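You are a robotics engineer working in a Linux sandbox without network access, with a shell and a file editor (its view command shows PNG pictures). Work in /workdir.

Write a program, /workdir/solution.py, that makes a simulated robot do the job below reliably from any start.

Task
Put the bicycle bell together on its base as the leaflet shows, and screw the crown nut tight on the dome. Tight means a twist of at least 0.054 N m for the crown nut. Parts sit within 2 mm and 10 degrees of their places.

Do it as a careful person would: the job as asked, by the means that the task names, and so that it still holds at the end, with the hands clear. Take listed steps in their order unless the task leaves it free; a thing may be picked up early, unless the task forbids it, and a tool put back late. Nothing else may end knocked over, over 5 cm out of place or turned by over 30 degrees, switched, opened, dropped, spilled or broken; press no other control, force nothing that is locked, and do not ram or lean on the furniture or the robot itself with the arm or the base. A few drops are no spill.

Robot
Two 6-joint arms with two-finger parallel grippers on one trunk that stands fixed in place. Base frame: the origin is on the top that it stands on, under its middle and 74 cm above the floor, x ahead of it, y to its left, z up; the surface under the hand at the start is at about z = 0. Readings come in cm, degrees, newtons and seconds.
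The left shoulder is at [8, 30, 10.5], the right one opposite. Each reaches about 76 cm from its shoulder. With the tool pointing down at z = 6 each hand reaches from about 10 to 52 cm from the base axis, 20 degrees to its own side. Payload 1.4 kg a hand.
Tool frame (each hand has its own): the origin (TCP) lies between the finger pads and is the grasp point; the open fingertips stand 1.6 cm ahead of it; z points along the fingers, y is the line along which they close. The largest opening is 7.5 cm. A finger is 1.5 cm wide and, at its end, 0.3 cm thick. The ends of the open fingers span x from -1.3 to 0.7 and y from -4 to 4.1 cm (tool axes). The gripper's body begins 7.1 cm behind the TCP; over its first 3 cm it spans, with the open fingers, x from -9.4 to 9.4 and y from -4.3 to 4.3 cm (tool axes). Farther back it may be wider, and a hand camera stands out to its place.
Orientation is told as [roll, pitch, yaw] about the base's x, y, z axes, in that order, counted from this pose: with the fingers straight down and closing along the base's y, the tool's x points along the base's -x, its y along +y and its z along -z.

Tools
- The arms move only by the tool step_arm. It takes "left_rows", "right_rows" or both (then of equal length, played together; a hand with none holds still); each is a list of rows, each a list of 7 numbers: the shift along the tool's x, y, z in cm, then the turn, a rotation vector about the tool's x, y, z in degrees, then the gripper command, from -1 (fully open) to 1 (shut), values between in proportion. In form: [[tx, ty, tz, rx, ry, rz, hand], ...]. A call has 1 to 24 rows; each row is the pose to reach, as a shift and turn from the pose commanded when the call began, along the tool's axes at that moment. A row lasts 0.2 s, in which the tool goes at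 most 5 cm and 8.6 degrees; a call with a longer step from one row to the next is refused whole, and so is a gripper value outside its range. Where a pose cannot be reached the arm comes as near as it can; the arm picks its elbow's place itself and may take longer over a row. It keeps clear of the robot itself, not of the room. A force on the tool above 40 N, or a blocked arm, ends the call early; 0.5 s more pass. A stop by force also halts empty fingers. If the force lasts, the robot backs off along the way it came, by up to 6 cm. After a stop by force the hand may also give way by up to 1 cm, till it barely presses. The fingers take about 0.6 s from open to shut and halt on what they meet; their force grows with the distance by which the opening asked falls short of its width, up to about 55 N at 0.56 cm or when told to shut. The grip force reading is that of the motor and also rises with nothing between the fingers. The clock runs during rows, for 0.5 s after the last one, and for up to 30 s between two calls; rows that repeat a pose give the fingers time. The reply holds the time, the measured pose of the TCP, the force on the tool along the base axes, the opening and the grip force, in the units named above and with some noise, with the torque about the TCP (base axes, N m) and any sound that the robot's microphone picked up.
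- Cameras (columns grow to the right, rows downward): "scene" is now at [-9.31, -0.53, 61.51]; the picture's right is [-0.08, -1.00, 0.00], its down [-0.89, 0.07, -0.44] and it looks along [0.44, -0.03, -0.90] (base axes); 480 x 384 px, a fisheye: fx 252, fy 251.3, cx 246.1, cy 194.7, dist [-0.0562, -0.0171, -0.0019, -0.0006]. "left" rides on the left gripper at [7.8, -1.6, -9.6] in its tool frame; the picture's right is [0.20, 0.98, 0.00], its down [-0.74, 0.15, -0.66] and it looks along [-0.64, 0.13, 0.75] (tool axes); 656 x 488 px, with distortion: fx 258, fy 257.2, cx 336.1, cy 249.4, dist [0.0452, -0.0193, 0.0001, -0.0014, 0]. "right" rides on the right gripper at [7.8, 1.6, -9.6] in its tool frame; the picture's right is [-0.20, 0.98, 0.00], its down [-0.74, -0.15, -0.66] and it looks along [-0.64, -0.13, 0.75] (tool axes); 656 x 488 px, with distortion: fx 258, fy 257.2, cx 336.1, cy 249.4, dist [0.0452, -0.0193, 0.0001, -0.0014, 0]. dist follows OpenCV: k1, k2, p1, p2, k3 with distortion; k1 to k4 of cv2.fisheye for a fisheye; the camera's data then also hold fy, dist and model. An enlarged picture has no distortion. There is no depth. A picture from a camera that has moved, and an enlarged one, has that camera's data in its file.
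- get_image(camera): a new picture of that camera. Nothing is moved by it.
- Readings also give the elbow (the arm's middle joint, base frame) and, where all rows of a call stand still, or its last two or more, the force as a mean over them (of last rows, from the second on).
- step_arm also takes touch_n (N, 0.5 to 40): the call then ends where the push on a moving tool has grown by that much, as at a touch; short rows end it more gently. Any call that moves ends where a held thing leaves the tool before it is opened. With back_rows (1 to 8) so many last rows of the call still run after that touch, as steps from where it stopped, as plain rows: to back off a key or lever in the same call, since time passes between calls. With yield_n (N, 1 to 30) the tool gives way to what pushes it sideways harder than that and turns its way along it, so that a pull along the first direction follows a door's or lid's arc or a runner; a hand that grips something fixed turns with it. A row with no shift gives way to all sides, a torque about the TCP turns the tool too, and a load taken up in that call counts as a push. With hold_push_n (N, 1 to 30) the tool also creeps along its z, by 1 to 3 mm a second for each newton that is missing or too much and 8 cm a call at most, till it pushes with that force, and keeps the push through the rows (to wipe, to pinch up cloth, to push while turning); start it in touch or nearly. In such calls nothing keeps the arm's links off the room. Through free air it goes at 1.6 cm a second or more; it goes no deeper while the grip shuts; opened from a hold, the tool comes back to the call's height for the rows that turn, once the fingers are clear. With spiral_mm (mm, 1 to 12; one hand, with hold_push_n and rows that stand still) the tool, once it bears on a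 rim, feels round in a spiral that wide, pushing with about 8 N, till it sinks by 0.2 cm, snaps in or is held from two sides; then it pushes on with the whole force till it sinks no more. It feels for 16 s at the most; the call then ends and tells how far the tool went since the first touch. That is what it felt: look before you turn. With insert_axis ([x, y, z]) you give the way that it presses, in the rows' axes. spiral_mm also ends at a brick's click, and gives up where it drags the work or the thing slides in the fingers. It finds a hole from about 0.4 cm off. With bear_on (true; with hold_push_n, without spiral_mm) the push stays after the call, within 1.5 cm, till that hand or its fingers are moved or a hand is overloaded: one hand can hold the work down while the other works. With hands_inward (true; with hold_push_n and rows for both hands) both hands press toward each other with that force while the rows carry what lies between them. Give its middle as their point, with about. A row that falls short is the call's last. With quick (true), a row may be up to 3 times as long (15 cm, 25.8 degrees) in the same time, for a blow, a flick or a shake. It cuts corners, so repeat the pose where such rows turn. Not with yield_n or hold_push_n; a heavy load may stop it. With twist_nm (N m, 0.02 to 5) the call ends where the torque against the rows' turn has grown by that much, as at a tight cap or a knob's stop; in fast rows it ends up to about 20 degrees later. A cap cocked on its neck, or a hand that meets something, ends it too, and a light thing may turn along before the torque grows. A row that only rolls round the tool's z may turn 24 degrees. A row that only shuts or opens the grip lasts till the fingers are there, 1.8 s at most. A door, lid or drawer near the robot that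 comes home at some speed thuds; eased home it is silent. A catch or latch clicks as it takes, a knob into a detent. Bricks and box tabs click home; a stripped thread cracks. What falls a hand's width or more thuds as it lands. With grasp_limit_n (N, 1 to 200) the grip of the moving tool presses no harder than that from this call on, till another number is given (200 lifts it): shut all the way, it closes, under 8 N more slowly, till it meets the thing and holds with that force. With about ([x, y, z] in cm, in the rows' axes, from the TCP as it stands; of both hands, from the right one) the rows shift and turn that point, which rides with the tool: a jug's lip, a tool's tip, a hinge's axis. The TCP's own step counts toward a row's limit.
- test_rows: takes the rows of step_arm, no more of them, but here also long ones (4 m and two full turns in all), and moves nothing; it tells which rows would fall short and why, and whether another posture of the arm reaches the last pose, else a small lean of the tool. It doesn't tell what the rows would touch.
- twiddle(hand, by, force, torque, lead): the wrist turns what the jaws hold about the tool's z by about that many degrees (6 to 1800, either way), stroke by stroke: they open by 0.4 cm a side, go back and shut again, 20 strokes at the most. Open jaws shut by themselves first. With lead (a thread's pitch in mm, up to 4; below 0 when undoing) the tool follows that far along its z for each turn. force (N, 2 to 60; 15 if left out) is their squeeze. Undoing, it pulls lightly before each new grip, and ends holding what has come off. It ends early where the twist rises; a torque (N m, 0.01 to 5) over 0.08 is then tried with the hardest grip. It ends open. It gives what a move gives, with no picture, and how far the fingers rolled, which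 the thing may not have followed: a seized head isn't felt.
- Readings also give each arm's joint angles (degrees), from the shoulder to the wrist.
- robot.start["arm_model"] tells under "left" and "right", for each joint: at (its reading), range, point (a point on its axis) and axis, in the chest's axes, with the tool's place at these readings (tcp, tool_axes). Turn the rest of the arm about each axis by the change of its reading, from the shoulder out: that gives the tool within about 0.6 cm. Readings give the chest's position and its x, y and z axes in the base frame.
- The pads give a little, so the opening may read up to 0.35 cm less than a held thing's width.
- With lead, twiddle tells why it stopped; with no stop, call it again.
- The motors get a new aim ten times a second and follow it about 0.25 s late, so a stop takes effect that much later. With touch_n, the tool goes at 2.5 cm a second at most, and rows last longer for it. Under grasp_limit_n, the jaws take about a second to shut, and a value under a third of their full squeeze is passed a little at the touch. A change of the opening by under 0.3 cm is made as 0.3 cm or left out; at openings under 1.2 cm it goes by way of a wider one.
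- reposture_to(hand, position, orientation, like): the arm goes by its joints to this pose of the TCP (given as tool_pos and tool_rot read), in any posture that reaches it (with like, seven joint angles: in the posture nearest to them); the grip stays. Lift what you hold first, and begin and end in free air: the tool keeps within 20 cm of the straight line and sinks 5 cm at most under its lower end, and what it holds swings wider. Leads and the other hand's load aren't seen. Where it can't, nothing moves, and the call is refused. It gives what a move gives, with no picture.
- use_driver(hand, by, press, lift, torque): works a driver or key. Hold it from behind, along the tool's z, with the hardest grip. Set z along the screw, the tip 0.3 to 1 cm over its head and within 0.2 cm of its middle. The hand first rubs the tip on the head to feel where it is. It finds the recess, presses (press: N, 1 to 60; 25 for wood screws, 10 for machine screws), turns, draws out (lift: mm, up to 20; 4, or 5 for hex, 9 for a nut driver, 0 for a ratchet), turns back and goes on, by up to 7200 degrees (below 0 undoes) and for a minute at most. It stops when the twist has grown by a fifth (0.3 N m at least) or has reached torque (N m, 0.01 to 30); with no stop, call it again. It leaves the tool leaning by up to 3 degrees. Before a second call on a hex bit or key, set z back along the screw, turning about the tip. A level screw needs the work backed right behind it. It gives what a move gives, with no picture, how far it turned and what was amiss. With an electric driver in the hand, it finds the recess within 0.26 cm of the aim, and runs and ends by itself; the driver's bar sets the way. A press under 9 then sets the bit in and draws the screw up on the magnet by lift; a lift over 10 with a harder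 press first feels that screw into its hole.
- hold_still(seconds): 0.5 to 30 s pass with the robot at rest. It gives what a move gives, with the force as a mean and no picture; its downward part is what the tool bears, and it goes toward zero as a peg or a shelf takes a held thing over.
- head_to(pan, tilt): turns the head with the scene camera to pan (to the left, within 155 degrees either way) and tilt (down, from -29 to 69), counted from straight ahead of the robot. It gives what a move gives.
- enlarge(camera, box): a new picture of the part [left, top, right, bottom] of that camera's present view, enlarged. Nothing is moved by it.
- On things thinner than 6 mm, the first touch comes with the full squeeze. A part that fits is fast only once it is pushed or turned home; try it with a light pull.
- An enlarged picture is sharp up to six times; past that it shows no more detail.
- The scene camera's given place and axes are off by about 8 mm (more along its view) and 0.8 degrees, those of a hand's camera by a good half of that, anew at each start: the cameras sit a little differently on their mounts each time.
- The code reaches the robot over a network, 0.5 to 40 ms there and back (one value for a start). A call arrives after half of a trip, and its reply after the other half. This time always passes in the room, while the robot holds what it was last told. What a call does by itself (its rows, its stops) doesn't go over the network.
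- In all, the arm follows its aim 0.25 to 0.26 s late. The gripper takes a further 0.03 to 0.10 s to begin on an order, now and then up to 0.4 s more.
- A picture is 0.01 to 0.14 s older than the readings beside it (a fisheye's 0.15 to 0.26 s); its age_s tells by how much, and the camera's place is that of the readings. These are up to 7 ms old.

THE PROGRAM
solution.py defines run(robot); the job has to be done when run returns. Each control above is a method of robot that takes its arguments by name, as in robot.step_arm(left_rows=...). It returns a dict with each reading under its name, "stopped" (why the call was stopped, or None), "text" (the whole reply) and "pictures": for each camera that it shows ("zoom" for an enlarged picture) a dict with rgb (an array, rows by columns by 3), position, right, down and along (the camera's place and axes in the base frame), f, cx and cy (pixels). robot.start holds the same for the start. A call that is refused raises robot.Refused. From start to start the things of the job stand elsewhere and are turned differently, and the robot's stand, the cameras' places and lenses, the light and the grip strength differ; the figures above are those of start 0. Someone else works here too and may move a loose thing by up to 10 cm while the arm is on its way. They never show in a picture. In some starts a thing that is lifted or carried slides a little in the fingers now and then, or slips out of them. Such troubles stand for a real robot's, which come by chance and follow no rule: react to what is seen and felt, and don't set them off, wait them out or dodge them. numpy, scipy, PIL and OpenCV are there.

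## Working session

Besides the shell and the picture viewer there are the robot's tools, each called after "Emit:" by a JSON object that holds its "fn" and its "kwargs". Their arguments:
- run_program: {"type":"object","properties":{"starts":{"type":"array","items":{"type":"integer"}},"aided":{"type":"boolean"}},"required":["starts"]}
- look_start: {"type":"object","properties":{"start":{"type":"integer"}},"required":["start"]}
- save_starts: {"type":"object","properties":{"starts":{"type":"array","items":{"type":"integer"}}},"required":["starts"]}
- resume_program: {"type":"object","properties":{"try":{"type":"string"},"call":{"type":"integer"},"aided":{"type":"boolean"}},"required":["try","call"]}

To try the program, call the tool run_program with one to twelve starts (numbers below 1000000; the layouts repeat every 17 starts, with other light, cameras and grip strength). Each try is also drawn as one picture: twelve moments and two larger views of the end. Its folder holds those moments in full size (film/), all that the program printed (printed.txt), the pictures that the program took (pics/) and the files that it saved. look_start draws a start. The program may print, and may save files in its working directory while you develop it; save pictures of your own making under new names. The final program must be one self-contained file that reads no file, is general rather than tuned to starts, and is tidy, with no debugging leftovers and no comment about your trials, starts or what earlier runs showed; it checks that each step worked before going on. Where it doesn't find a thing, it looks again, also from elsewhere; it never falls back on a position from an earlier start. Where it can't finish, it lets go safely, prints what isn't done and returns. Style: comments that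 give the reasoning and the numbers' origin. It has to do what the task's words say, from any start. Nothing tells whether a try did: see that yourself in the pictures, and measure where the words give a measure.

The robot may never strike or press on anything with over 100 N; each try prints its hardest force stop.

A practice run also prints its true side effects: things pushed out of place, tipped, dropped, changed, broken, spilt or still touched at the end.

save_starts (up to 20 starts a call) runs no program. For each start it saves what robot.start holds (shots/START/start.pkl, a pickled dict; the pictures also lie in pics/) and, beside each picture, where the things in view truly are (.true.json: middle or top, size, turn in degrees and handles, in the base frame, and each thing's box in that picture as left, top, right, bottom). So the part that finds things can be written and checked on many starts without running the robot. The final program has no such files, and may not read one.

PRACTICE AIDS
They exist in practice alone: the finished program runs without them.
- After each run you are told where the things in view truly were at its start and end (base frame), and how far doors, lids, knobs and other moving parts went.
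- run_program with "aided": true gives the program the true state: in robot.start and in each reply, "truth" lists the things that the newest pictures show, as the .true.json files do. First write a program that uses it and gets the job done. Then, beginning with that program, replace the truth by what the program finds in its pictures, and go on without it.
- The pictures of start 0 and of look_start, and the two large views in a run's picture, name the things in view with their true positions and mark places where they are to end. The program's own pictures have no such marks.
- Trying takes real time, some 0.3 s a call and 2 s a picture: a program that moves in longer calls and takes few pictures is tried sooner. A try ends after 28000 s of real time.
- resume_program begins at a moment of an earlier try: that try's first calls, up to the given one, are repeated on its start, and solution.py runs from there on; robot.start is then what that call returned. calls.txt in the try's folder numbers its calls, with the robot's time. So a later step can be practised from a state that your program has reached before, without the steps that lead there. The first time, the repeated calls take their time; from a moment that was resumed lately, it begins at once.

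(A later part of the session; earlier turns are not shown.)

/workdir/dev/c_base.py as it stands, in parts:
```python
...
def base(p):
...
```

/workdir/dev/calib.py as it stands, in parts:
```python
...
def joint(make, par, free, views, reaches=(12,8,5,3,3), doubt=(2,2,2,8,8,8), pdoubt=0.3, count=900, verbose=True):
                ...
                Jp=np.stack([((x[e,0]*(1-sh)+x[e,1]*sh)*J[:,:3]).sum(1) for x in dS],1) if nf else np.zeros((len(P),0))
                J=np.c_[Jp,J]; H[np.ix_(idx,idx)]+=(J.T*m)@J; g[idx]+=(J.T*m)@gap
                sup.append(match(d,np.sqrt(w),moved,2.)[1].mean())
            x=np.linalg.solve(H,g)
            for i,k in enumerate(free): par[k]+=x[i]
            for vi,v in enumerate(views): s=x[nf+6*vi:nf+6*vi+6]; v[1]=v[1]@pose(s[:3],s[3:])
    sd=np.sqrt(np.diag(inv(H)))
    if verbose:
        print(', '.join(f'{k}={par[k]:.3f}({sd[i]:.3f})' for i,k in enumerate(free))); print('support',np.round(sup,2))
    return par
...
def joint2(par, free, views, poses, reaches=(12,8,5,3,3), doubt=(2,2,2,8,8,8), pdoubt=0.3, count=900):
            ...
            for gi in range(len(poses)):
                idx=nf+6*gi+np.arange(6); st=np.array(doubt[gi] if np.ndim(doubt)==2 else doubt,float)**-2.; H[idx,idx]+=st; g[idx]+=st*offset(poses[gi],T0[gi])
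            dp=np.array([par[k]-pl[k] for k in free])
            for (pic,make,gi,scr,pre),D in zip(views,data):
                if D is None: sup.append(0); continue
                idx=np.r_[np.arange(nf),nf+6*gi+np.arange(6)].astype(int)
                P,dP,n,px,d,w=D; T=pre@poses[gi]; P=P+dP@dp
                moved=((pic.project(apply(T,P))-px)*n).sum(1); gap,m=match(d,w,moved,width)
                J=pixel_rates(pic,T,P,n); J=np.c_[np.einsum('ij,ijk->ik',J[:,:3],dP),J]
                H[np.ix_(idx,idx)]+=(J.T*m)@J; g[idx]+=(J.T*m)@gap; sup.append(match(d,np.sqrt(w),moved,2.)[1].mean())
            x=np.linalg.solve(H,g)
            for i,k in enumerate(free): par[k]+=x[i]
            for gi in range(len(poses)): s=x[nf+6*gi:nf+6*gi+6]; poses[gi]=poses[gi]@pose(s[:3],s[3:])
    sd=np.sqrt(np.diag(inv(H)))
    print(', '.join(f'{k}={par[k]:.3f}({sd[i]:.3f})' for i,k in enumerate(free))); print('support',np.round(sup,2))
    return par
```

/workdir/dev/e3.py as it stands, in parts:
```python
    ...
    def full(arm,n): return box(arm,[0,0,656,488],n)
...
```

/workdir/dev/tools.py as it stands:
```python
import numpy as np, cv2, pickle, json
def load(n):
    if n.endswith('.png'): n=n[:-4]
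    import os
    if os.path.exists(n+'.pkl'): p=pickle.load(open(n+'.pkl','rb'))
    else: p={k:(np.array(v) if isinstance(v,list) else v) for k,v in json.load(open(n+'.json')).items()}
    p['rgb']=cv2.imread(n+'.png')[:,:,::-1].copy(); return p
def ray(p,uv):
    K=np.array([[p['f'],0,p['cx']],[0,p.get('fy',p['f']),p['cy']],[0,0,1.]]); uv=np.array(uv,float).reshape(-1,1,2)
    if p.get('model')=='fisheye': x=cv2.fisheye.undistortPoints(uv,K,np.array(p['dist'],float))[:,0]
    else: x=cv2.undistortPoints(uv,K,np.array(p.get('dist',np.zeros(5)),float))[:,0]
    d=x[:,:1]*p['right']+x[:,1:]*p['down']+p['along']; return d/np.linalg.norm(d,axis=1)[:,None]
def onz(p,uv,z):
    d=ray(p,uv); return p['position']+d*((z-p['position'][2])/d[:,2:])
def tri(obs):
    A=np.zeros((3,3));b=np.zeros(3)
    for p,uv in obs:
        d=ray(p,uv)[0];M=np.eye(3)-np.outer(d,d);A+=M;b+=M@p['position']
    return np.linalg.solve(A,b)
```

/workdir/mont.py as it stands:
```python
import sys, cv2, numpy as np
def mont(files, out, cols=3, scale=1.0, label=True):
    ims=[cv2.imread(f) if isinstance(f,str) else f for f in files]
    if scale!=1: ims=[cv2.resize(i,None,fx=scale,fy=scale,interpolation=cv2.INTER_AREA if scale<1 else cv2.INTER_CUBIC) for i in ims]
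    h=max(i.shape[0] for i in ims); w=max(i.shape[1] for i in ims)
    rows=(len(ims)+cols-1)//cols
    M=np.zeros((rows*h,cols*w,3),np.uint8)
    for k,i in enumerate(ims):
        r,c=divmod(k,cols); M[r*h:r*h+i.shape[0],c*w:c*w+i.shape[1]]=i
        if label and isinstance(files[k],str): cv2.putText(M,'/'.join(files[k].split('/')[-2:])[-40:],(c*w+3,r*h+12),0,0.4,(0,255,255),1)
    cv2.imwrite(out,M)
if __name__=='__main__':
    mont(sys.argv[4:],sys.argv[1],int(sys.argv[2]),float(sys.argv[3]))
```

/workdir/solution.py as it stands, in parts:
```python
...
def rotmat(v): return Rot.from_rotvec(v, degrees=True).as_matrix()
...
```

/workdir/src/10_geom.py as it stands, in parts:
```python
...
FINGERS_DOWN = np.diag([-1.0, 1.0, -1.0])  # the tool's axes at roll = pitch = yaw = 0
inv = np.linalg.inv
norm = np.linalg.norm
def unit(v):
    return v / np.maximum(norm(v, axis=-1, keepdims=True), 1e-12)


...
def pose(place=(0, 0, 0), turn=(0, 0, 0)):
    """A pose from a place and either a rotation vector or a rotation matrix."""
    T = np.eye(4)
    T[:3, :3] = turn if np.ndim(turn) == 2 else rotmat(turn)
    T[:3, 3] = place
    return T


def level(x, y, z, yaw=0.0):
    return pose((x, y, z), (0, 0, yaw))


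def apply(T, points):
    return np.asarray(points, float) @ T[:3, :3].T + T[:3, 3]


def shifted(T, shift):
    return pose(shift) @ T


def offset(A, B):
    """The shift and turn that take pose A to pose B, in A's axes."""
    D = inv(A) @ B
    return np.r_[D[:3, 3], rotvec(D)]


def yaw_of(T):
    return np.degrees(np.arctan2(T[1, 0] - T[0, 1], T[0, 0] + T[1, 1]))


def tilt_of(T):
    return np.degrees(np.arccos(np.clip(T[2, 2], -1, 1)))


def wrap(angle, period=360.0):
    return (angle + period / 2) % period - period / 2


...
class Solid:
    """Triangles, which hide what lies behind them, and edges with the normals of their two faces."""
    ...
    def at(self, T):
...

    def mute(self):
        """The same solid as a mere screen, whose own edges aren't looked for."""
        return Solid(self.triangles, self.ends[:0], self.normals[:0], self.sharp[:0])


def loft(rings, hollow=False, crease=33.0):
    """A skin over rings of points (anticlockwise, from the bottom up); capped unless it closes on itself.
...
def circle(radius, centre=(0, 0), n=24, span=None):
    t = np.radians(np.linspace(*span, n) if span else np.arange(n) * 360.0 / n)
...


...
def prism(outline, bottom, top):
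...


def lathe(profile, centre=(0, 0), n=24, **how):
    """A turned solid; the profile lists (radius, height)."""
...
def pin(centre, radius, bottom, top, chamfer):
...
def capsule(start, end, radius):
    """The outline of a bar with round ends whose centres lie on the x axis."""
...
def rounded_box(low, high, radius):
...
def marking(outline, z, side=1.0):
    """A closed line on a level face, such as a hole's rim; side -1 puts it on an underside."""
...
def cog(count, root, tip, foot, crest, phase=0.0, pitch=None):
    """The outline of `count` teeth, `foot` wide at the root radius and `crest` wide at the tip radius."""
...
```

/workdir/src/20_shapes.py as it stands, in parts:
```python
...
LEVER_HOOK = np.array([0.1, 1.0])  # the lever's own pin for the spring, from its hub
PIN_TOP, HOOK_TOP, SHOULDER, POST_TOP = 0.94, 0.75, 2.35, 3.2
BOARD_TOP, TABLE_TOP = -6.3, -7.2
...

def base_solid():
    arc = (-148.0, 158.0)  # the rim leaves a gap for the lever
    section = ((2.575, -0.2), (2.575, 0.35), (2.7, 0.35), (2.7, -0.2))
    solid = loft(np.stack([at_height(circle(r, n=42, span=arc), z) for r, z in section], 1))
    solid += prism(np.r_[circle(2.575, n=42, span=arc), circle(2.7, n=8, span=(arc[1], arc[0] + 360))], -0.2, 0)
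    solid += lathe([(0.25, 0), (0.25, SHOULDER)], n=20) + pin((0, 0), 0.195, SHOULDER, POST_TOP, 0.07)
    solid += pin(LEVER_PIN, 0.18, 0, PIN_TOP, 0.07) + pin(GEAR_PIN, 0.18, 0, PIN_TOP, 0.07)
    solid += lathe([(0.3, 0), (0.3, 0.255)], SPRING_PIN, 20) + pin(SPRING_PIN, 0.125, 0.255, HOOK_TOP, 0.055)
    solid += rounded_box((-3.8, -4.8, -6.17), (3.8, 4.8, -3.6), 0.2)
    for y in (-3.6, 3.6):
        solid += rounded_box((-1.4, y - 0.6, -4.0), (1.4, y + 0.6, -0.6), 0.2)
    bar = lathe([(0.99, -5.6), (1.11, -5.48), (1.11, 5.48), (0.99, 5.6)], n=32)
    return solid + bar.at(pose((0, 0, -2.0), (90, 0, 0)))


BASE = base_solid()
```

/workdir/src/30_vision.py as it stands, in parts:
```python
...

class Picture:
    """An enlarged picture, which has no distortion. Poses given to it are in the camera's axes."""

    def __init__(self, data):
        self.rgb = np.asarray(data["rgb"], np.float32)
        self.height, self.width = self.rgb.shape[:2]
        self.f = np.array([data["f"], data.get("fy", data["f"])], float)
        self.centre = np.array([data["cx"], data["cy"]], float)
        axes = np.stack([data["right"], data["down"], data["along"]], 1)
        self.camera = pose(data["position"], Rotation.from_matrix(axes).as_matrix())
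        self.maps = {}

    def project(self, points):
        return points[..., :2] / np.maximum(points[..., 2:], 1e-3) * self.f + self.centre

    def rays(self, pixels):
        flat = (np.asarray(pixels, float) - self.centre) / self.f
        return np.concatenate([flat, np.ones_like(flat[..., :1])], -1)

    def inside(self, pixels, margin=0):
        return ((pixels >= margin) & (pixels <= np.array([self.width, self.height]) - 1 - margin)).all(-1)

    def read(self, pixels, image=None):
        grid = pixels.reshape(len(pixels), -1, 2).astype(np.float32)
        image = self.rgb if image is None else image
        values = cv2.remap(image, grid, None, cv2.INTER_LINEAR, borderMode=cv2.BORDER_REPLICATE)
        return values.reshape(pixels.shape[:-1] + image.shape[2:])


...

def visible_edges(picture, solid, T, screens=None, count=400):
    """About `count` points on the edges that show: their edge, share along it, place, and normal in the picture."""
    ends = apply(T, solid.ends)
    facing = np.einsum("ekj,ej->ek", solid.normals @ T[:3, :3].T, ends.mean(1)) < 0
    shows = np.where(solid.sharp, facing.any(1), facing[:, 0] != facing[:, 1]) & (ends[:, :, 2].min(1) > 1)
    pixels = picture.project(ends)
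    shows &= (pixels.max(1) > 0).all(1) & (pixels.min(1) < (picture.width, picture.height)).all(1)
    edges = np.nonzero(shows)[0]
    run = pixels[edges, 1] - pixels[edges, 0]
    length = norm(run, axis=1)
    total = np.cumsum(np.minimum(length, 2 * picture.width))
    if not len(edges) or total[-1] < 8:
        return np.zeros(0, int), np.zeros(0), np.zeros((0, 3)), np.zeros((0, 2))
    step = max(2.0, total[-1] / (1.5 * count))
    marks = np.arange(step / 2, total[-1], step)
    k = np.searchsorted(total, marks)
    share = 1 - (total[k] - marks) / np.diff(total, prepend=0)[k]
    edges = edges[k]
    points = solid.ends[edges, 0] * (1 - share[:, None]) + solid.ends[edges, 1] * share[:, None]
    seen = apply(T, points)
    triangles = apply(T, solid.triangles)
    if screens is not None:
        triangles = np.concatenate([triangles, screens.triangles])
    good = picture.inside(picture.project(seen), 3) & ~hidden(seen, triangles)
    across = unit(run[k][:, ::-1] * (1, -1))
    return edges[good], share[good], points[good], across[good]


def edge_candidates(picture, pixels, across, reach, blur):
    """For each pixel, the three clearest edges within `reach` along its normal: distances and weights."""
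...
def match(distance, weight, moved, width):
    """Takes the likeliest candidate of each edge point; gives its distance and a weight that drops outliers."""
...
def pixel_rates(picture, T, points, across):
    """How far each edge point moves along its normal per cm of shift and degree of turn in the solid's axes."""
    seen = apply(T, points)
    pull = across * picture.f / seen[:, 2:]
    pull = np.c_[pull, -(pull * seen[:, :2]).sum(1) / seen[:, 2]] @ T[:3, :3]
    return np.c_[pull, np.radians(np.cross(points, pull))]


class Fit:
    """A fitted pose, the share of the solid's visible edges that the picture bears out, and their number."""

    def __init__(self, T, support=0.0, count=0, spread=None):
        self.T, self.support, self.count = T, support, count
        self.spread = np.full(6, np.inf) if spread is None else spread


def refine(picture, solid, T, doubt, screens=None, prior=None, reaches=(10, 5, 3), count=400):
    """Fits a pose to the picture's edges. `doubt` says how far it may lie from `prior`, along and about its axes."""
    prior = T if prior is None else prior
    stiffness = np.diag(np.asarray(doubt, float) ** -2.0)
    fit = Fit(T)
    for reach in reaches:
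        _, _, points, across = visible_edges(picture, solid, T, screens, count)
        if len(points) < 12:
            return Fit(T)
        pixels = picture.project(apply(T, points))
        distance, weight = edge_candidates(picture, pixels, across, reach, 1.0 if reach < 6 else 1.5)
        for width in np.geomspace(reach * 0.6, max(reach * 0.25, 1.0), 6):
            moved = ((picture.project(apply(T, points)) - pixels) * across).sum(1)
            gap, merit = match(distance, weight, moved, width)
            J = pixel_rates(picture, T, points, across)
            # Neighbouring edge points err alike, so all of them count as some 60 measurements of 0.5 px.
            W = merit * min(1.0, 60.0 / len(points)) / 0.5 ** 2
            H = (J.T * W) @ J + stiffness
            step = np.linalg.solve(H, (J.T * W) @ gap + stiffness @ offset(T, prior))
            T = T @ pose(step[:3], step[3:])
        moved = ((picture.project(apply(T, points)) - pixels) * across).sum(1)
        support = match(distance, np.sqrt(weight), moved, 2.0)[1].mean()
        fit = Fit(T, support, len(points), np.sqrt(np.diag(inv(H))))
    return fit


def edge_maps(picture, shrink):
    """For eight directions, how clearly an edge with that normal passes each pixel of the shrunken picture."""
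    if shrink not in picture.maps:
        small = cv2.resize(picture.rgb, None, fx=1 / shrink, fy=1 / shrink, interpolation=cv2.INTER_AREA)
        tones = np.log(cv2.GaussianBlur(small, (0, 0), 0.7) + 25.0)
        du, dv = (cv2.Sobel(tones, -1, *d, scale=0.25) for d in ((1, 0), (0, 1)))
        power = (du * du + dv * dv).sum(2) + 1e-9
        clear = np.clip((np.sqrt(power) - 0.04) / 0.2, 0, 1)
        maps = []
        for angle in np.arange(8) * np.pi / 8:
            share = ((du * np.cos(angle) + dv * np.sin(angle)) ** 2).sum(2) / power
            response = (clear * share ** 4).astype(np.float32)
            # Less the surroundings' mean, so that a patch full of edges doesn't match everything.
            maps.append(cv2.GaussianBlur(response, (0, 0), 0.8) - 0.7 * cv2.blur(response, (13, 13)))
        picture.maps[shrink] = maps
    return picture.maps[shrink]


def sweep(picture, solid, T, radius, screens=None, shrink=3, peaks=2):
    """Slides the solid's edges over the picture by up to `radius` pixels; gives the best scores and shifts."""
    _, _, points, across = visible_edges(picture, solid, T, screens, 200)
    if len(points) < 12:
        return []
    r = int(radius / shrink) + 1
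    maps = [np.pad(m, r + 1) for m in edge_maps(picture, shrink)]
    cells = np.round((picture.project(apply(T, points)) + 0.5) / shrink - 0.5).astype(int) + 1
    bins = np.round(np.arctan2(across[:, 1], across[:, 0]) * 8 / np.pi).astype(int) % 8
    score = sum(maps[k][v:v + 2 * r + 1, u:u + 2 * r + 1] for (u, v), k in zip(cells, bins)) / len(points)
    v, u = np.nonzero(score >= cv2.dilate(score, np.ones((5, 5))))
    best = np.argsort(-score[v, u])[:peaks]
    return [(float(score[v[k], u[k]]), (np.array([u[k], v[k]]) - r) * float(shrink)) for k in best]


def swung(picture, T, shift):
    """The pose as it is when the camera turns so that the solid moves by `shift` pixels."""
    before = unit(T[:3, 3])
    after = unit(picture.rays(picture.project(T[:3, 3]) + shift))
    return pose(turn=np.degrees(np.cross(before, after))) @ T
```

```bash
cd /workdir && cp src/30_vision.py dev/old_vision.py && python3 - <<'EOF'
s=open('src/30_vision.py').read()
a=s.index('class Picture:'); b=s.index('    def project(self')
s=s[:a]+'''class Picture:
    """An enlarged picture, which has no distortion; `camera` is the best guess of its camera's pose."""

    def __init__(self, data, camera):
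        self.rgb = np.asarray(data["rgb"], np.float32)
        self.height, self.width = self.rgb.shape[:2]
        self.f = np.array([data["f"], data.get("fy", data["f"])], float)
        self.centre = np.array([data["cx"], data["cy"]], float)
        self.camera = camera
        self.maps = {}

    def pixels(self, points):
        return self.project(apply(inv(self.camera), points))

    def ground(self, pixels, height):
        """Where the pixels' rays meet the level plane at that height."""
        rays = self.rays(pixels) @ self.camera[:3, :3].T
        return self.camera[:3, 3] + rays * (height - self.camera[2, 3]) / np.minimum(rays[..., 2:], -1e-3)

'''+s[b:]
s=s.replace('''

class Picture:''','''

def camera_pose(data):
    axes = np.stack([data["right"], data["down"], data["along"]], 1)
    return pose(data["position"], Rotation.from_matrix(axes).as_matrix())


def box_around(lens, camera, point, span):
    """The box in a camera's own, distorted view that covers `span` cm to each side of the point, or None."""
    seen = apply(inv(camera), point)
    if seen[2] < 0.3 * norm(seen):
        return None
    K = np.array([[lens["f"], 0, lens["cx"]], [0, lens.get("fy", lens["f"]), lens["cy"]], [0, 0, 1.0]])
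    project = cv2.fisheye.projectPoints if lens.get("model") == "fisheye" else cv2.projectPoints
    middle = project(seen[None, None], np.zeros(3), np.zeros(3), K, np.array(lens["dist"], float))[0].ravel()
    size = np.array(lens["rgb"].shape[1::-1])
    if (middle < 10).any() or (middle > size - 10).any():
        return None
    # Pictures are sharp up to six times, so a smaller box would show nothing more.
    half = np.clip(span * lens["f"] / seen[2] * size / size[1], size / 12, size / 2)
    middle = np.clip(middle, half, size - half)
    return [int(v) for v in np.r_[middle - half, middle + half]]


class Picture:''',1)
s=s.replace('''def visible_edges(picture, solid, T, screens=None, count=400):
    """About `count` points on the edges that show: their edge, share along it, place, and normal in the picture."""
    ends = apply(T, solid.ends)
''','''def visible_edges(picture, solid, T, screens=None, count=400):
    """About `count` points on the edges that show: their edge, share along it, place, and normal in the picture."""
    view = inv(picture.camera)
    T = view @ T
    ends = apply(T, solid.ends)
''')
s=s.replace("np.concatenate([triangles, screens.triangles])","np.concatenate([triangles, apply(view, screens.triangles)])")
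s=s.replace('''in the solid's axes."""
    seen = apply(T, points)''','''in the solid's axes."""
    T = inv(picture.camera) @ T
    seen = apply(T, points)''')
a=s.index('def refine('); b=s.index('def edge_maps(')
s=s[:a]+'''def refine(pictures, solid, T, doubt, screens=None, prior=None, reaches=(10, 5, 3), count=400):
    """Fits a pose to the pictures' edges. `doubt` says how far it may lie from `prior`, along and about its axes."""
    prior = T if prior is None else prior
    stiffness = np.diag(np.asarray(doubt, float) ** -2.0)
    for reach in reaches:
        views = []
        for picture in pictures:
            _, _, points, across = visible_edges(picture, solid, T, screens, count)
            if len(points) >= 12:
                pixels = picture.pixels(apply(T, points))
                found = edge_candidates(picture, pixels, across, reach, 1.0 if reach < 6 else 1.5)
                views.append((picture, points, across, pixels, *found))
        if not views:
            return Fit(T)
        for width in np.geomspace(reach * 0.6, max(reach * 0.25, 1.0), 6):
            H, pull, borne = stiffness.copy(), stiffness @ offset(T, prior), []
            for picture, points, across, pixels, distance, weight in views:
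                moved = ((picture.pixels(apply(T, points)) - pixels) * across).sum(1)
                gap, merit = match(distance, weight, moved, width)
                J = pixel_rates(picture, T, points, across)
                # Neighbouring edge points err alike, so all of them count as some 60 measurements of 0.5 px.
                W = merit * min(1.0, 60.0 / len(points)) / 0.5 ** 2
                H, pull = H + (J.T * W) @ J, pull + (J.T * W) @ gap
                borne.append(match(distance, np.sqrt(weight), moved, 2.0)[1])
            step = np.linalg.solve(H, pull)
            T = T @ pose(step[:3], step[3:])
    borne = np.concatenate(borne)
    return Fit(T, borne.mean(), len(borne), inv(H))


'''+s[b:]
s=s.replace('''    def __init__(self, T, support=0.0, count=0, spread=None):
        self.T, self.support, self.count = T, support, count
        self.spread = np.full(6, np.inf) if spread is None else spread''','''    def __init__(self, T, support=0.0, count=0, covariance=None):
        self.T, self.support, self.count, self.covariance = T, support, count, covariance''')
s=s.replace("cells = np.round((picture.project(apply(T, points)) + 0.5)","cells = np.round((picture.pixels(apply(T, points)) + 0.5)")
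a=s.index('def swung(')
s=s[:a]+'''def search(pictures, solid, guesses, radius, doubt, screens=None, tries=4, on_ground=True):
    """Fits near each guess, which may be `radius` cm off: along the ground, or else across the first picture."""
    picture, starts = pictures[0], []
    for T in guesses:
        middle = apply(T, solid.middle())
        seen = apply(inv(picture.camera), middle)
        scale = picture.f[0] / max(seen[2], 1.0)
        shrink = int(np.clip(scale * solid.size() / 60, 1, 4))
        for score, shift in sweep(picture, solid, T, radius * scale, screens, shrink):
            pixel = picture.project(seen) + shift
            place = picture.ground(pixel, middle[2]) if on_ground else apply(picture.camera, picture.rays(pixel) * seen[2])
            starts.append((score, shrink, shifted(T, place - middle)))
    starts.sort(key=lambda start: -start[0])
    fits = [refine(pictures, solid, T, doubt, screens, reaches=(4 * shrink, 2 + 2 * shrink, 4, 3), count=250)
            for _, shrink, T in starts[:tries]]
    return sorted(fits, key=lambda fit: -fit.support) or [Fit(guesses[0])]
'''
open('src/30_vision.py','w').write(s)
s=open('src/10_geom.py').read()
s=s.replace('''    def mute(self):''','''    def middle(self):
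        return (self.triangles.min((0, 1)) + self.triangles.max((0, 1))) / 2

    def size(self):
        return np.ptp(self.triangles, axis=(0, 1)).max()

    def mute(self):''')
open('src/10_geom.py','w').write(s)
s=open('src/20_shapes.py').read()
s=s.replace('''

BASE = base_solid()''','''

def lever_solid():
    t = 0.256
    solid = prism(np.array([(-2.3, -0.404), (-0.1, -0.404), (-0.1, 0.404), (-2.3, 0.404)]), 0, t)
    solid += rounded_box((-3.1, -0.7, 0), (-2.19, 0.7, 1.0), 0.2) + lathe([(0.556, 0), (0.556, t + 0.001)])
    solid += lathe([(0.195, t), (0.397, t), (0.397, 0.563), (0.195, 0.563)], hollow=True)
    solid += prism(capsule(0, norm(LEVER_HOOK), 0.303), 0, t).at(level(0, 0, 0, bearing(LEVER_HOOK)))
    solid += pin(LEVER_HOOK, 0.125, t, HOOK_TOP, 0.055)
    return solid + prism(np.r_[[(0, 0)], cog(5, 1.58, 1.7, 0.15, 0.06, -57.3, 7.6)[1:-1]], 0, t)


def spring_solid():
    solid = lathe([(0.291, -0.827), (0.291, 0.827)], n=16).at(pose((0, 0, 0.3), (0, 90, 0)))
    for x in (-SPRING_EYE, SPRING_EYE):
        solid += lathe([(0.186, 0), (0.344, 0), (0.344, 0.087), (0.186, 0.087)], (x, 0), hollow=True)
    return solid


def gear_solid():
    wheel = prism(cog(26, 0.796, 0.91, 0.123, 0.058), 0.3, 0.6) + marking(circle(0.195), 0.6)
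    return wheel + lathe([(0.42, 0), (0.42, 0.3)]).mute()


def link_solid():
    solid = prism(capsule(-LINK_EYE, LINK_EYE, 0.384), 0, 0.325)
    for x in (-LINK_EYE, LINK_EYE):
        solid += marking(circle(0.198, (x, 0)), 0.325)
    return solid


def rotor_solid():
    solid = prism(capsule(-RING_PIN, RING_PIN, 0.554), 0.995, ROTOR_DECK) + marking(circle(0.267), ROTOR_DECK)
    for x in (-RING_PIN, RING_PIN):
        solid += pin((x, 0), 0.165, ROTOR_DECK, 1.896, 0.074)
    return solid + lathe([(0.5, 0), (0.5, 0.995)]).mute()


def ring_solid():
    profile = [(0.296, 0), (0.608, 0), (0.65, 0.042), (0.65, 0.315), (0.608, 0.357), (0.296, 0.357),
               (0.243, 0.304), (0.243, 0.053)]
    return lathe(profile, n=32, hollow=True)


def fingers(width, reach=-3.0):
    """Both fingers in the tool's axes. Only edges that come nearer the tips than `reach` are known closely."""
    solids = []
    for side in (1, -1):
        rings = [(np.array([(0.71, width / 2 + inner, z), (0.71, width / 2 + outer, z), (back, width / 2 + outer, z),
                            (back, width / 2 + inner, z)]) * (1, side, 1))[::side] for z, back, inner, outer in FINGER]
        finger = loft(rings, crease=100.0)
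        known = finger.ends[:, :, 2].max(1) > reach
        solids.append(Solid(finger.triangles, finger.ends[known], finger.normals[known], finger.sharp[known]))
    return solids[0] + solids[1]


BASE = base_solid()''')
s=s.replace('''PIN_TOP, HOOK_TOP''','''SPRING_EYE, LINK_EYE, RING_PIN, ROTOR_DECK = 1.266, 1.0565, 1.6, 1.3  # holes and pins from their part's middle
PIN_TOP, HOOK_TOP''')
s=s.replace('''

def base_solid''','''
# Sections of a finger: z in the tool's axes, x of its slanting back, and how far its inner and outer
# faces lie outside half the opening. Its front is straight, at x = 0.71.
FINGER = np.array([(-7.1, -8.0, 0.4, 3.2), (-3.0, -4.51, 0.2, 1.53), (-1.1, -2.83, 0.074, 0.761),
                   (1.45, -0.62, 0.0, 0.318), (1.6, -0.3, 0.0, 0.263)])
TIP = 1.6


def base_solid''',1)
open('src/20_shapes.py','w').write(s)
s=open('src/10_geom.py').read()
s=s.replace('''def tilt_of(T):''','''def bearing(vector):
    return np.degrees(np.arctan2(vector[1], vector[0]))


def tilt_of(T):''')
open('src/10_geom.py','w').write(s)
EOF
cat > src/40_arm.py <<'EOF'


# ----------------------------------------------------------------------------------------------
# The arms: their kinematics, what their readings get wrong, and their moves.
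# ----------------------------------------------------------------------------------------------

class Trouble(Exception):
    """A step didn't work out."""


class Chain:
    """An arm's joints as robot.start gives them. Its methods work on many poses at once."""

    def __init__(self, start, side):
        model, chest = start["arm_model"][side], pose(start["chest position"], np.transpose(start["chest axes"]))
        used = norm(model["axis"], axis=1) > 0.5
        self.rest, self.limits = np.array(model["at"])[used], np.array(model["range"])[used]
        self.points = apply(chest, np.array(model["point"])[used])
        self.axes = unit(np.array(model["axis"])[used] @ chest[:3, :3].T)
        self.tool = chest @ pose(model["tcp"], Rotation.from_matrix(np.transpose(model["tool_axes"])).as_matrix())
        self.crosses = np.cross(np.eye(3), self.axes[:, None])

    def forward(self, angles):
        """The tool's poses, and a point on each joint's axis and that axis."""
        turns = np.radians(np.atleast_2d(angles) - self.rest)[..., None, None]
        spins = np.eye(3) + np.sin(turns) * self.crosses + (1 - np.cos(turns)) * (self.crosses @ self.crosses)
        T, points, axes = np.tile(np.eye(4), (len(turns), 1, 1)), [], []
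        for spin, point, axis in zip(spins.swapaxes(0, 1), self.points, self.axes):
            points.append(T[:, :3, :3] @ point + T[:, :3, 3])
            axes.append(T[:, :3, :3] @ axis)
            T[:, :3, :3] = T[:, :3, :3] @ spin
            T[:, :3, 3] = points[-1] - T[:, :3, :3] @ point
        return T @ self.tool, np.stack(points, 1), np.stack(axes, 1)

    def inverse(self, poses):
        """Joint angles in the posture of the start, by Newton's method; NaN where there are none."""
        poses = np.reshape(poses, (-1, 4, 4))
        angles = np.tile(self.rest, (len(poses), 1))
        # The first and the last joint are nearly upright, so they start out from the bearing and the yaw.
        swing = np.degrees(np.arctan2(*(poses[:, :2, 3] - self.points[0, :2]).T[::-1]))
        angles[:, 0] += swing
        angles[:, -1] += wrap(swing - yaw_of(poses @ inv(self.tool)))
        busy = np.arange(len(poses))
        for _ in range(25):
            T, points, axes = self.forward(angles[busy])
            turn = Rotation.from_matrix(poses[busy, :3, :3] @ T[:, :3, :3].swapaxes(1, 2)).as_rotvec()
            miss = np.c_[poses[busy, :3, 3] - T[:, :3, 3], 10 * turn]
            J = np.concatenate([np.cross(axes, T[:, None, :3, 3] - points), 10 * axes], 2)
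            step = np.linalg.solve(J @ J.swapaxes(1, 2) + 1e-3 * np.eye(6), J @ miss[..., None])[..., 0]
            angles[busy] += np.degrees(step * 0.4 / np.maximum(np.abs(step).max(1, keepdims=True), 0.4))
            busy = busy[norm(miss, axis=1) > 1e-2]
            if not len(busy):
                break
        angles[busy] = np.nan
        return angles

    def leeway(self, angles):
        """The degrees that the tightest joint has left."""
        return np.nan_to_num(np.minimum(angles - self.limits[:, 0], self.limits[:, 1] - angles).min(-1), nan=-99)


class Arm:
    """One arm. Poses given to it and told by it are true ones, unless they are called readings or aims.

    The readings' errors are learnt by a Kalman filter from every sight of the bell's base. Its state
    holds an offset for each joint, a shift and turn of the whole arm, one of the hand, and the play
    of the joints, which is forgotten as the arm moves. With their spreads as below, that tells the
    hand's place to about 0.5 mm and 0.15 degrees.
    """

    SPREAD = np.array([0.5, 0.5, 0.7, 3.0, 1.5, 2.0, 2.0, 1.5, 0.3, 0.8, 0.6, 2.0,
                       0.1, 0.1, 0.1, 0.4, 0.4, 0.4, 0.06, 0.06, 0.04, 0.15, 0.15, 0.15])
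    PLAY = slice(18, 24)

    def __init__(self, robot, side):
        self.robot, self.side, self.chain = robot, side, Chain(robot.start, side)
        self.state, self.covariance = np.zeros(24), np.diag(self.SPREAD ** 2)
        self.lens = robot.start["pictures"][side]
        self.angles = None
        self.read(robot.start)
        self.aim, self.opening = self.reading, 7.5
        self.mount = inv(self.reading) @ camera_pose(self.lens)

    def read(self, reply):
        turn = Rotation.from_euler("xyz", reply[self.side + "_tool_rot"], degrees=True).as_matrix()
        self.reading = pose(reply[self.side + "_tool_pos"], turn @ FINGERS_DOWN)
        self.width, self.force = reply[self.side + "_gripper_width"], np.array(reply[self.side + "_ft_force"])
        before, self.angles = self.angles, self.chain.inverse(self.reading)[0]
        if before is not None:
            kept = np.ones(24)
            kept[self.PLAY] = np.exp(-norm(self.angles - before) / 8.0)
            self.state *= kept
            self.covariance = self.covariance * np.outer(kept, kept) + np.diag(self.SPREAD ** 2 * (1 - kept ** 2))

    def ends(self, state):
        """The errors of the whole arm and of the hand, as poses."""
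        shoulder = self.chain.points[0]
        return (pose(shoulder + state[6:9] + state[18:21], state[9:12]) @ pose(-shoulder),
                pose(state[12:15], state[15:18] + state[21:24]))

    def poses_at(self, angles, state=None):
        state = self.state if state is None else state
        whole, hand = self.ends(state)
        return whole @ self.chain.forward(angles + state[:6])[0] @ hand

    def angles_for(self, poses):
        whole, hand = self.ends(self.state)
        return self.chain.inverse(inv(whole) @ np.array(poses) @ inv(hand)) - self.state[:6]

    @property
    def tool(self):
        return self.poses_at(self.angles)[0]

    def learn(self, bell, fit):
        """Takes in that the base, whose pose is `bell`, seemed to be at fit.T."""
        seen = inv(self.tool) @ fit.T
        for _ in range(2):
            def miss(state):
                return offset(bell, self.poses_at(self.angles, state)[0] @ seen)
            H = np.stack([miss(self.state + step) - miss(self.state) for step in np.eye(24) * 0.01], 1) / 0.01
            gain = self.covariance @ H.T @ inv(H @ self.covariance @ H.T + 2 * fit.covariance)
            self.state = self.state - gain @ miss(self.state)
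            self.covariance = self.covariance - gain @ H @ self.covariance

    def look(self, point, span):
        """An enlarged picture around the point, or None if that is out of view."""
        camera = self.tool @ self.mount
        box = box_around(self.lens, camera, point, span)
        if box is None:
            return None
        reply = self.robot.enlarge(camera=self.side, box=box)
        self.read(reply)
        return Picture(reply["pictures"]["zoom"], self.tool @ self.mount)

    def play(self, aims, opening=None, **options):
        """Sends the motors through the aims, one a row. Tells whether all rows were played."""
        self.opening = self.opening if opening is None else opening
        grip = float(np.clip(1 - self.opening / 3.75, -1, 1))
        for first in range(0, len(aims), 24):
            rows = [[*map(float, offset(self.aim, aim)), grip] for aim in aims[first:first + 24]]
            reply = self.robot.step_arm(**{self.side + "_rows": rows}, **options)
            self.read(reply)
            self.aim = aims[first + len(rows) - 1]
            if reply["stopped"] or "out of reach" in reply["text"]:
                self.aim = self.reading
                return False
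        return True

    def follow(self, corners, pace=3.0, rest=1, **options):
        """Goes straight, in joint angles, from corner to corner, by about `pace` cm a row at the most."""
        aims, here = [], self.chain.inverse(self.aim)[0]
        for corner in corners:
            fine = self.chain.forward(np.linspace(here, corner, 9))[0]
            steps = np.array([offset(a, b) for a, b in zip(fine, fine[1:])])
            # A row may go 5 cm and 8.6 degrees; 2 degrees count as 1 cm.
            rows = int(8 * max(norm(steps[:, :3], axis=1).max(), norm(steps[:, 3:], axis=1).max() / 2) / pace) + 1
            aims += list(self.chain.forward(np.linspace(here, corner, rows + 1)[1:])[0])
            here = corner
        return self.play(aims + aims[-1:] * rest, **options)
EOF
python3 - <<'EOF'
s=open('/workdir/src/10_geom.py').read()
s=s.replace("return np.degrees(np.arctan2(T[1, 0] - T[0, 1], T[0, 0] + T[1, 1]))","return np.degrees(np.arctan2(T[..., 1, 0] - T[..., 0, 1], T[..., 0, 0] + T[..., 1, 1]))")
open('/workdir/src/10_geom.py','w').write(s)
EOF
cat > dev/env.py <<'EOF'
import sys,glob,pickle,json,time,os; sys.path.insert(0,'/workdir')
from mont import mont
for f in sorted(glob.glob('/workdir/src/*.py')): exec(compile(open(f).read(),f,'exec'))
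exec(open('/workdir/dev/tools.py').read()); exec(open('/workdir/dev/calib2.py').read())
np.set_printoptions(precision=3,suppress=True,linewidth=170)
def P_(n,camera=None):
    p=load(n)
    if 'dist' in p and p.get('model')!='fisheye':
        K=np.array([[p['f'],0,p['cx']],[0,p['fy'],p['cy']],[0,0,1.]]); p['rgb']=cv2.undistort(p['rgb'],K,np.array(p['dist'],float))
    return Picture(p,camera_pose(p) if camera is None else camera)
class Fake:
    def __init__(s,st): s.start=pickle.load(open(f'/workdir/shots/{st}/start.pkl','rb'))
EOF
cat > dev/calib2.py <<'EOF'
def bgr(pic,gamma=.7): return np.clip((pic.rgb/255)**gamma*255,0,255).astype(np.uint8)[:,:,::-1].copy()
def overlay(pic, items, scale=1, screens=None, count=700):
    im=cv2.resize(bgr(pic),None,fx=scale,fy=scale,interpolation=cv2.INTER_CUBIC)
    cols=[(0,255,0),(255,0,255),(0,255,255),(255,255,0),(0,128,255),(255,128,0)]
    for k,(s,T) in enumerate(items):
        e,sh,P,n=visible_edges(pic,s,T,screens,count)
        for u in pic.pixels(apply(T,P)):
            x,y=np.round((u+.5)*scale-.5).astype(int); im[y:y+1+(scale>1),x:x+1+(scale>1)]=cols[k%6]
    return im
def crop(im,c,n=300): return cv2.getRectSubPix(im,(n,n),(float(round(c[0]))+.5,float(round(c[1]))+.5))
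def joint(make,par,free,views,poses,doubt,reaches=(10,6,4,3),pdoubt=0.1,count=600):
    # views: (pic, group, screens); poses in the world
    par=dict(par); par0=dict(par); T0=[p.copy() for p in poses]; nf=len(free)
    for reach in reaches:
        data=[]; pl=dict(par); S=make(par); dS=[]
        for k in free:
            for h in (1e-4,-1e-4,1e-6,1e-8):
                q=dict(par); q[k]+=h; s2=make(q)
                if s2.ends.shape==S.ends.shape: break
            dS.append((s2.ends-S.ends)/h)
        for pic,gi,scr in views:
            T=poses[gi]; e,sh,P,n=visible_edges(pic,S,T,scr,count)
            if len(P)<10: data.append(None); continue
            px=pic.pixels(apply(T,P)); d,w=edge_candidates(pic,px,n,reach,1.0 if reach<6 else 1.5); sh=sh[:,None]
            data.append((P,np.stack([x[e,0]*(1-sh)+x[e,1]*sh for x in dS],2),n,px,d,w))
        for width in np.geomspace(reach*.6,max(reach*.25,1),5):
            N=nf+6*len(poses); H=np.zeros((N,N)); g=np.zeros(N); sup=[]
            for i,k in enumerate(free):
                pd=pdoubt*(30 if k.startswith('a_') else 1); H[i,i]+=pd**-2; g[i]+=(par0[k]-par[k])*pd**-2
            for gi in range(len(poses)):
                idx=nf+6*gi+np.arange(6); st=np.array(doubt,float)**-2.; H[idx,idx]+=st; g[idx]+=st*offset(poses[gi],T0[gi])
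            dp=np.array([par[k]-pl[k] for k in free])
            for (pic,gi,scr),D in zip(views,data):
                if D is None: sup.append(0); continue
                idx=np.r_[np.arange(nf),nf+6*gi+np.arange(6)].astype(int)
                P,dP,n,px,d,w=D; T=poses[gi]; P=P+dP@dp
                moved=((pic.pixels(apply(T,P))-px)*n).sum(1); gap,m=match(d,w,moved,width)
                J=pixel_rates(pic,T,P,n); J=np.c_[np.einsum('ij,ijk->ik',J[:,:3],dP),J]
                H[np.ix_(idx,idx)]+=(J.T*m)@J; g[idx]+=(J.T*m)@gap; sup.append(match(d,np.sqrt(w),moved,2.)[1].mean())
            x=np.linalg.solve(H,g)
            for i,k in enumerate(free): par[k]+=x[i]
            for gi in range(len(poses)): s=x[nf+6*gi:nf+6*gi+6]; poses[gi]=poses[gi]@pose(s[:3],s[3:])
    sd=np.sqrt(np.diag(inv(H)))
    print(', '.join(f'{k}={par[k]:.3f}({sd[i]:.3f})' for i,k in enumerate(free))); print('support',np.round(sup,2))
    return par
EOF
cat > dev/t1.py <<'EOF'
exec(open('/workdir/dev/env.py').read())
out=pickle.load(open('dev/a7.pkl','rb'))
for st,(rec,W,model,chest) in out.items():
  for side in ('right','left'):
    A=Arm(Fake(st),side)
    n=f'runs/007_start{st}/own_{side}_-0.3'; pic=P_(n); p,R,w=pickle.load(open(n+'_tool.pkl','rb')); T=pose(p,R)
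    t=time.time(); c=pic.camera[:3,3]
    f=search([pic],fingers(w),[shifted(T,unit(p-c)*d) for d in(-1.2,-.6,0,.6,1.2)],1.2,(.5,.5,.5,.4,.15,.4),on_ground=False)[0]
    A.mount=inv(f.T)@pic.camera; A.state[12:18]=offset(T,f.T)*0; errs=[]
    for r in rec:
        if r['side']!=side or r['support']<.65: continue
        A.read({side+'_tool_rot':Rotation.from_matrix(r['R']@FINGERS_DOWN).as_euler('xyz',degrees=True),side+'_tool_pos':r['p'],side+'_gripper_width':7.5,side+'_ft_force':[0,0,0]})
        seen=A.tool@A.mount@r['T']; errs.append(offset(W,seen)); A.learn(W,Fit(seen,1,1,np.diag(r['spread']**2)))
    errs=np.array(errs); print(st,side[0],round(f.support,2),offset(T,f.T).round(2),norm(errs[:,:3],axis=1).round(2)[:9],errs[4:].std(0).round(2),A.state[12:18].round(2))
t=time.time(); Q=np.random.uniform(A.chain.limits[:,0]*.3+A.chain.rest*.7,A.chain.limits[:,1]*.3+A.chain.rest*.7,(2000,6)); P=A.poses_at(Q); print(np.nanmax(np.abs(A.angles_for(P)-Q)),np.isnan(A.angles_for(P)).any(1).mean(),time.time()-t)
EOF
python3 dev/t1.py
```

```text
0 r 0.87 [-0.93  0.07  0.66 -0.05 -0.12  0.08] [0.31 0.31 0.02 0.19 0.11 0.04 0.21 0.05 0.1 ] [0.08 0.05 0.05 0.1  0.14 0.1 ] [-0.12  0.02 -0.07 -0.08 -0.13 -0.1 ]
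0 l 0.9 [-0.19  0.3   0.04  0.02 -0.27 -0.19] [0.85 0.54 0.26 0.03 0.05 0.07 0.17 0.06 0.05] [0.07 0.05 0.04 0.08 0.09 0.12] [-0.14  0.01 -0.1   0.06  0.06 -0.08]
1 r 0.84 [ 0.07 -0.03  0.6  -0.14 -0.37  0.32] [1.38 0.43 0.08 0.1  0.16 0.09 0.06 0.07 0.13] [0.05 0.05 0.04 0.11 0.1  0.13] [-0.11  0.03 -0.15 -0.04  0.03  0.05]
1 l 0.89 [ 0.03  0.02 -0.33 -0.09 -0.4   0.18] [1.14 0.14 0.09 0.32 0.06 0.16 0.07 0.12 0.05] [0.06 0.04 0.06 0.1  0.09 0.16] [-0.09 -0.01 -0.02  0.15  0.08 -0.01]
3 r 0.83 [-0.   -0.2   0.09  0.09 -0.17  0.29] [1.32 0.31 0.34 0.06 0.12 0.11 0.1  0.14 0.13] [0.05 0.06 0.05 0.13 0.16 0.12] [-0.14 -0.01 -0.07 -0.    0.1  -0.04]
3 l 0.86 [ 0.36  0.23 -0.87  0.26 -0.39  0.1 ] [1.4  0.16 0.12 0.17 0.04 0.16 0.08 0.12 0.16] [0.07 0.05 0.04 0.08 0.13 0.15] [-0.05  0.03 -0.03  0.05  0.29 -0.05]
4 r 0.81 [-0.34 -0.6  -0.13  0.18 -0.08 -0.05] [2.79 0.43 0.1  0.3  0.17 0.05 0.22 0.03 0.19] [0.09 0.08 0.04 0.16 0.15 0.11] [-0.14  0.01 -0.08 -0.02  0.08 -0.22]
4 l 0.85 [-0.35  0.61  0.96  0.17 -0.09 -0.14] [1.59 0.18 0.41 0.07 0.09 0.11 0.14 0.13 0.05] [0.07 0.06 0.04 0.1  0.11 0.12] [-0.13 -0.01 -0.04  0.06 -0.03 -0.1 ]
9 r 0.73 [ 0.32  0.34 -0.78 -0.39 -0.12 -0.4 ] [1.53 0.36 0.3  0.06 0.15 0.01 0.11 0.15 0.11] [0.05 0.07 0.06 0.18 0.09 0.14] [-0.17  0.01 -0.13 -0.11  0.01 -0.06]
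9 l 0.9 [-0.25 -0.27 -0.22 -0.12 -0.23 -0.01] [1.17 0.21 0.22 0.07 0.42 0.14 0.14 0.06 0.17] [0.09 0.14 0.06 0.13 0.19 0.17] [-0.07 -0.   -0.11  0.01  0.01  0.02]
11 r 0.86 [-0.58 -0.14  0.29 -0.17  0.    0.27] [0.84 0.19 0.13 0.11 0.13 0.29 0.13 0.17 0.12] [0.1  0.08 0.06 0.1  0.12 0.14] [-0.13  0.04 -0.06  0.04 -0.19 -0.01]
11 l 0.89 [-0.08  0.05 -0.05  0.05 -0.37  0.38] [1.49 0.55 0.18 0.06 0.09 0.1  0.09 0.11 0.16] [0.06 0.05 0.06 0.16 0.15 0.17] [-0.12  0.   -0.11  0.01  0.01  0.05]
360.0000000098094 0.0 0.09807777404785156
```

```bash
cd /workdir && python3 - <<'EOF'
s=open('src/40_arm.py').read()
s=s.replace('''        angles[busy] = np.nan
        return angles
''','''        angles[busy] = np.nan
        return self.rest + wrap(angles - self.rest)
''')
open('src/40_arm.py','w').write(s)
s=open('dev/t1.py').read()
s=s.replace("A=Arm(Fake(st),side)","A=Arm(Fake(st),side); A.covariance[12:15,12:15]*=25").replace("errs=np.array(errs); print","X.append(A.state[12:18]); errs=np.array(errs); (st,side) and 0 and print").replace("for st,(rec","X=[]\nfor st,(rec")
s+="print(np.mean(X,0),np.std(X,0)); print((np.abs(A.angles_for(P)-Q).max(1)>.01).mean())"
open('dev/t1b.py','w').write(s)
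EOF
python3 dev/t1b.py
```

```text
6.386036312022725e-05 0.0 0.09005069732666016
[-0.142  0.01  -0.164  0.008  0.024 -0.036] [0.038 0.022 0.076 0.073 0.113 0.076]
0.0
```

```bash
cd /workdir && python3 - <<'EOF'
s=open('src/20_shapes.py').read()
s=s.replace("at x = 0.71.","at x = FRONT.").replace("(0.71, width","(FRONT, width")
s=s.replace('''FINGER = np.array([(-7.1, -8.0, 0.4, 3.2), (-3.0, -4.51, 0.2, 1.53), (-1.1, -2.83, 0.074, 0.761),
                   (1.45, -0.62, 0.0, 0.318), (1.6, -0.3, 0.0, 0.263)])
TIP = 1.6''','''FINGER = np.array([(-7.1, -8.1, 0.4, 3.2), (-3.0, -4.65, 0.2, 1.53), (-1.1, -2.97, 0.074, 0.761),
                   (1.45, -0.76, 0.0, 0.318), (1.6, -0.44, 0.0, 0.263)])
FRONT, TIP = 0.57, 1.6''')
open('src/20_shapes.py','w').write(s)
s=open('src/40_arm.py').read()
s=s.replace("0.1, 0.1, 0.1, 0.4, 0.4, 0.4, 0.06","0.1, 0.1, 0.2, 0.4, 0.4, 0.4, 0.06")
open('src/40_arm.py','w').write(s)
EOF
cat > dev/build.sh <<'EOF'
#!/bin/bash
# dev/build.sh extra... : solution.py = src + extras
cd /workdir; cat src/*.py > solution.py; for f in "$@"; do echo >> solution.py; cat dev/$f.py >> solution.py; done; python3 -m py_compile solution.py && wc -l solution.py
EOF
chmod +x dev/build.sh
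cat > dev/x0.py <<'EOF'
import pickle
np.set_printoptions(precision=2,suppress=True,linewidth=200)
LOGF=open('log.txt','w')
def log(*a): print(*a,file=LOGF,flush=True)
def keep(name,pic):
    cv2.imwrite(name+'.png',pic.rgb.astype(np.uint8)[:,:,::-1]); C=pic.camera
    pickle.dump(dict(f=pic.f[0],fy=pic.f[1],cx=pic.centre[0],cy=pic.centre[1],position=C[:3,3],right=C[:3,0],down=C[:3,1],along=C[:3,2]),open(name+'.pkl','wb'))
def hp(place,yaw=0,pitch=0,roll=0): return pose(place,rotmat((0,0,yaw))@rotmat((0,pitch,0))@rotmat((roll,0,0))@FINGERS_DOWN)
def cal_fingers(A):
    A.play([A.aim]*4,4.9); pic=A.look(apply(A.tool,(0,0,0.6)),3.6); T=A.tool; c=pic.camera[:3,3]
    f=search([pic],fingers(A.width),[shifted(T,unit(T[:3,3]-c)*d) for d in(-1.2,-.6,0,.6,1.2)],1.2,(.5,.5,.5,.4,.15,.4),on_ground=False)[0]
    A.mount=inv(f.T)@pic.camera; log('fingers',A.side,f.support,offset(T,f.T))
def to(A,*Ts,**k):
    q=A.angles_for(Ts); lee=A.chain.leeway(q)
    if lee.min()<0.5: log('UNREACH',lee); return False
    return A.follow(q,**k)
def see_base(A,W,wide=False,span=None,pic=None):
    pic=pic or A.look(apply(W,(0,0,-1 if wide else .5)),span or (7 if wide else 4)); scr=fingers(A.width).at(A.tool)
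    if wide: f=search([pic],BASE,[W@level(0,0,dz,a) for a in(-5,0,5) for dz in (-1,0,1)],4,(2,2,2,6,6,6),scr)[0]; f=refine([pic],BASE,f.T,(2,2,2,6,6,6),scr,reaches=(5,3,3))
    else: f=refine([pic],BASE,W,(.3,.3,.3,1,1,1),scr,reaches=(20,10,5,3))
    log('base',A.side,round(f.support,2),offset(W,f.T))
    if f.support>.5: A.learn(W,f); pic.camera=W@inv(f.T)@pic.camera
    return pic,f
def calibrate(A,W):
    s=1 if A.side=='right' else -1; B=W[:3,3]
    for i,(dx,dy,z,yaw,pitch) in enumerate(((-3,-8,17,30,-15),(-7,-3,16,-10,-15),(0,-8,16,80,-15),(-4,-4,15,30,-8))):
        to(A,hp((B[0]+dx,B[1]+dy*s,z),yaw*s,pitch)); see_base(A,W,wide=i<3)
def truth(robot,name): return [t for t in robot.start['truth'] if t['name']==name][0]
EOF
cat > dev/x1.py <<'EOF'
def run(robot):
    b=truth(robot,'bell base')['centre']; W=level(b[0],b[1],7.2); B=W[:3,3]
    R=Arm(robot,'right'); L=Arm(robot,'left'); homeL=L.tool
    cal_fingers(R); cal_fingers(L); calibrate(L,W); to(L,homeL); calibrate(R,W)
    # repeatability
    R.play([R.aim]*3,1.5); goal=hp(B+(-2.7,0,3.4),0,-5); to(R,shifted(goal,(0,0,3)),goal)
    def measure(tag):
        pic,f=see_base(R,W); T=pic.camera@inv(R.mount); e=offset(goal,T); e=np.r_[goal[:3,:3]@e[:3],goal[:3,:3]@e[3:]]
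        log(tag,'true err',e,'read-aim',R.reading[:3,3]-R.aim[:3,3],'q',R.angles-R.chain.inverse(R.aim)[0],'F',R.force); return T
    q=R.angles_for([goal])[0]; rng=np.random.default_rng(0)
    for mode,(back,pace) in enumerate((((.6,-.4,.6),.3),((.6,-.4,.6),1.),((.3,-.2,.3),.15),((0,0,.6),.3))):
        bias=np.zeros(3)
        for k in range(5):
            g=shifted(goal,bias); to(R,shifted(g,np.array(back)+rng.normal(0,.1,3)),pace=1,rest=1); to(R,g,pace=pace); T=measure(f'mode{mode}')
            bias-=T[:3,3]-goal[:3,3]
    # touch the board
    R.play([R.aim]*3,2.); P=B+(-7,-3,-6.3+1.6); to(R,hp(B+(-7,-3,6),0,-5),hp(P+(0,0,.6),0,0)); see_base(R,W,wide=True)
    for dz in np.arange(.5,-.75,-.1):
        to(R,hp(P+(0,0,dz)),pace=.2); log('touch',round(dz,2),'tip above board',apply(R.tool,(0,0,1.6))[2]-.9,'F',R.force,'tilt',tilt_of(R.tool@pose(turn=FINGERS_DOWN)))
    keep('touch',R.look(P,2)); to(R,hp(B+(-7,-3,8),0,-10))
    R.play([R.aim]*3,7.5)
    def views(name,p,spec,span):
        for i,(yaw,pitch,d) in enumerate(spec):
            T=hp(p,yaw,pitch)@pose((-1.,0,-1.6-d)); up=shifted(T,(0,0,max(0,15-T[2,3])))
            if to(R,shifted(R.tool,(0,0,max(0,15-R.tool[2,3]))),up,T): keep(f'{name}{i}',R.look(p,span))
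    views('rotor',np.array(truth(robot,'rotor arm')['centre']),[(90,-20,4),(-40,0,3),(40,-15,4)],2)
    views('dome',np.array(truth(robot,'bell dome')['centre']),[(0,0,4),(90,-15,5),(-60,-10,5),(0,-30,5),(40,20,5)],4)
    views('nut',np.array(truth(robot,'crown nut')['centre']),[(70,-15,4),(100,-10,3),(80,-30,5)],1)
EOF
dev/build.sh x0 x1
```

```text
721 solution.py
```

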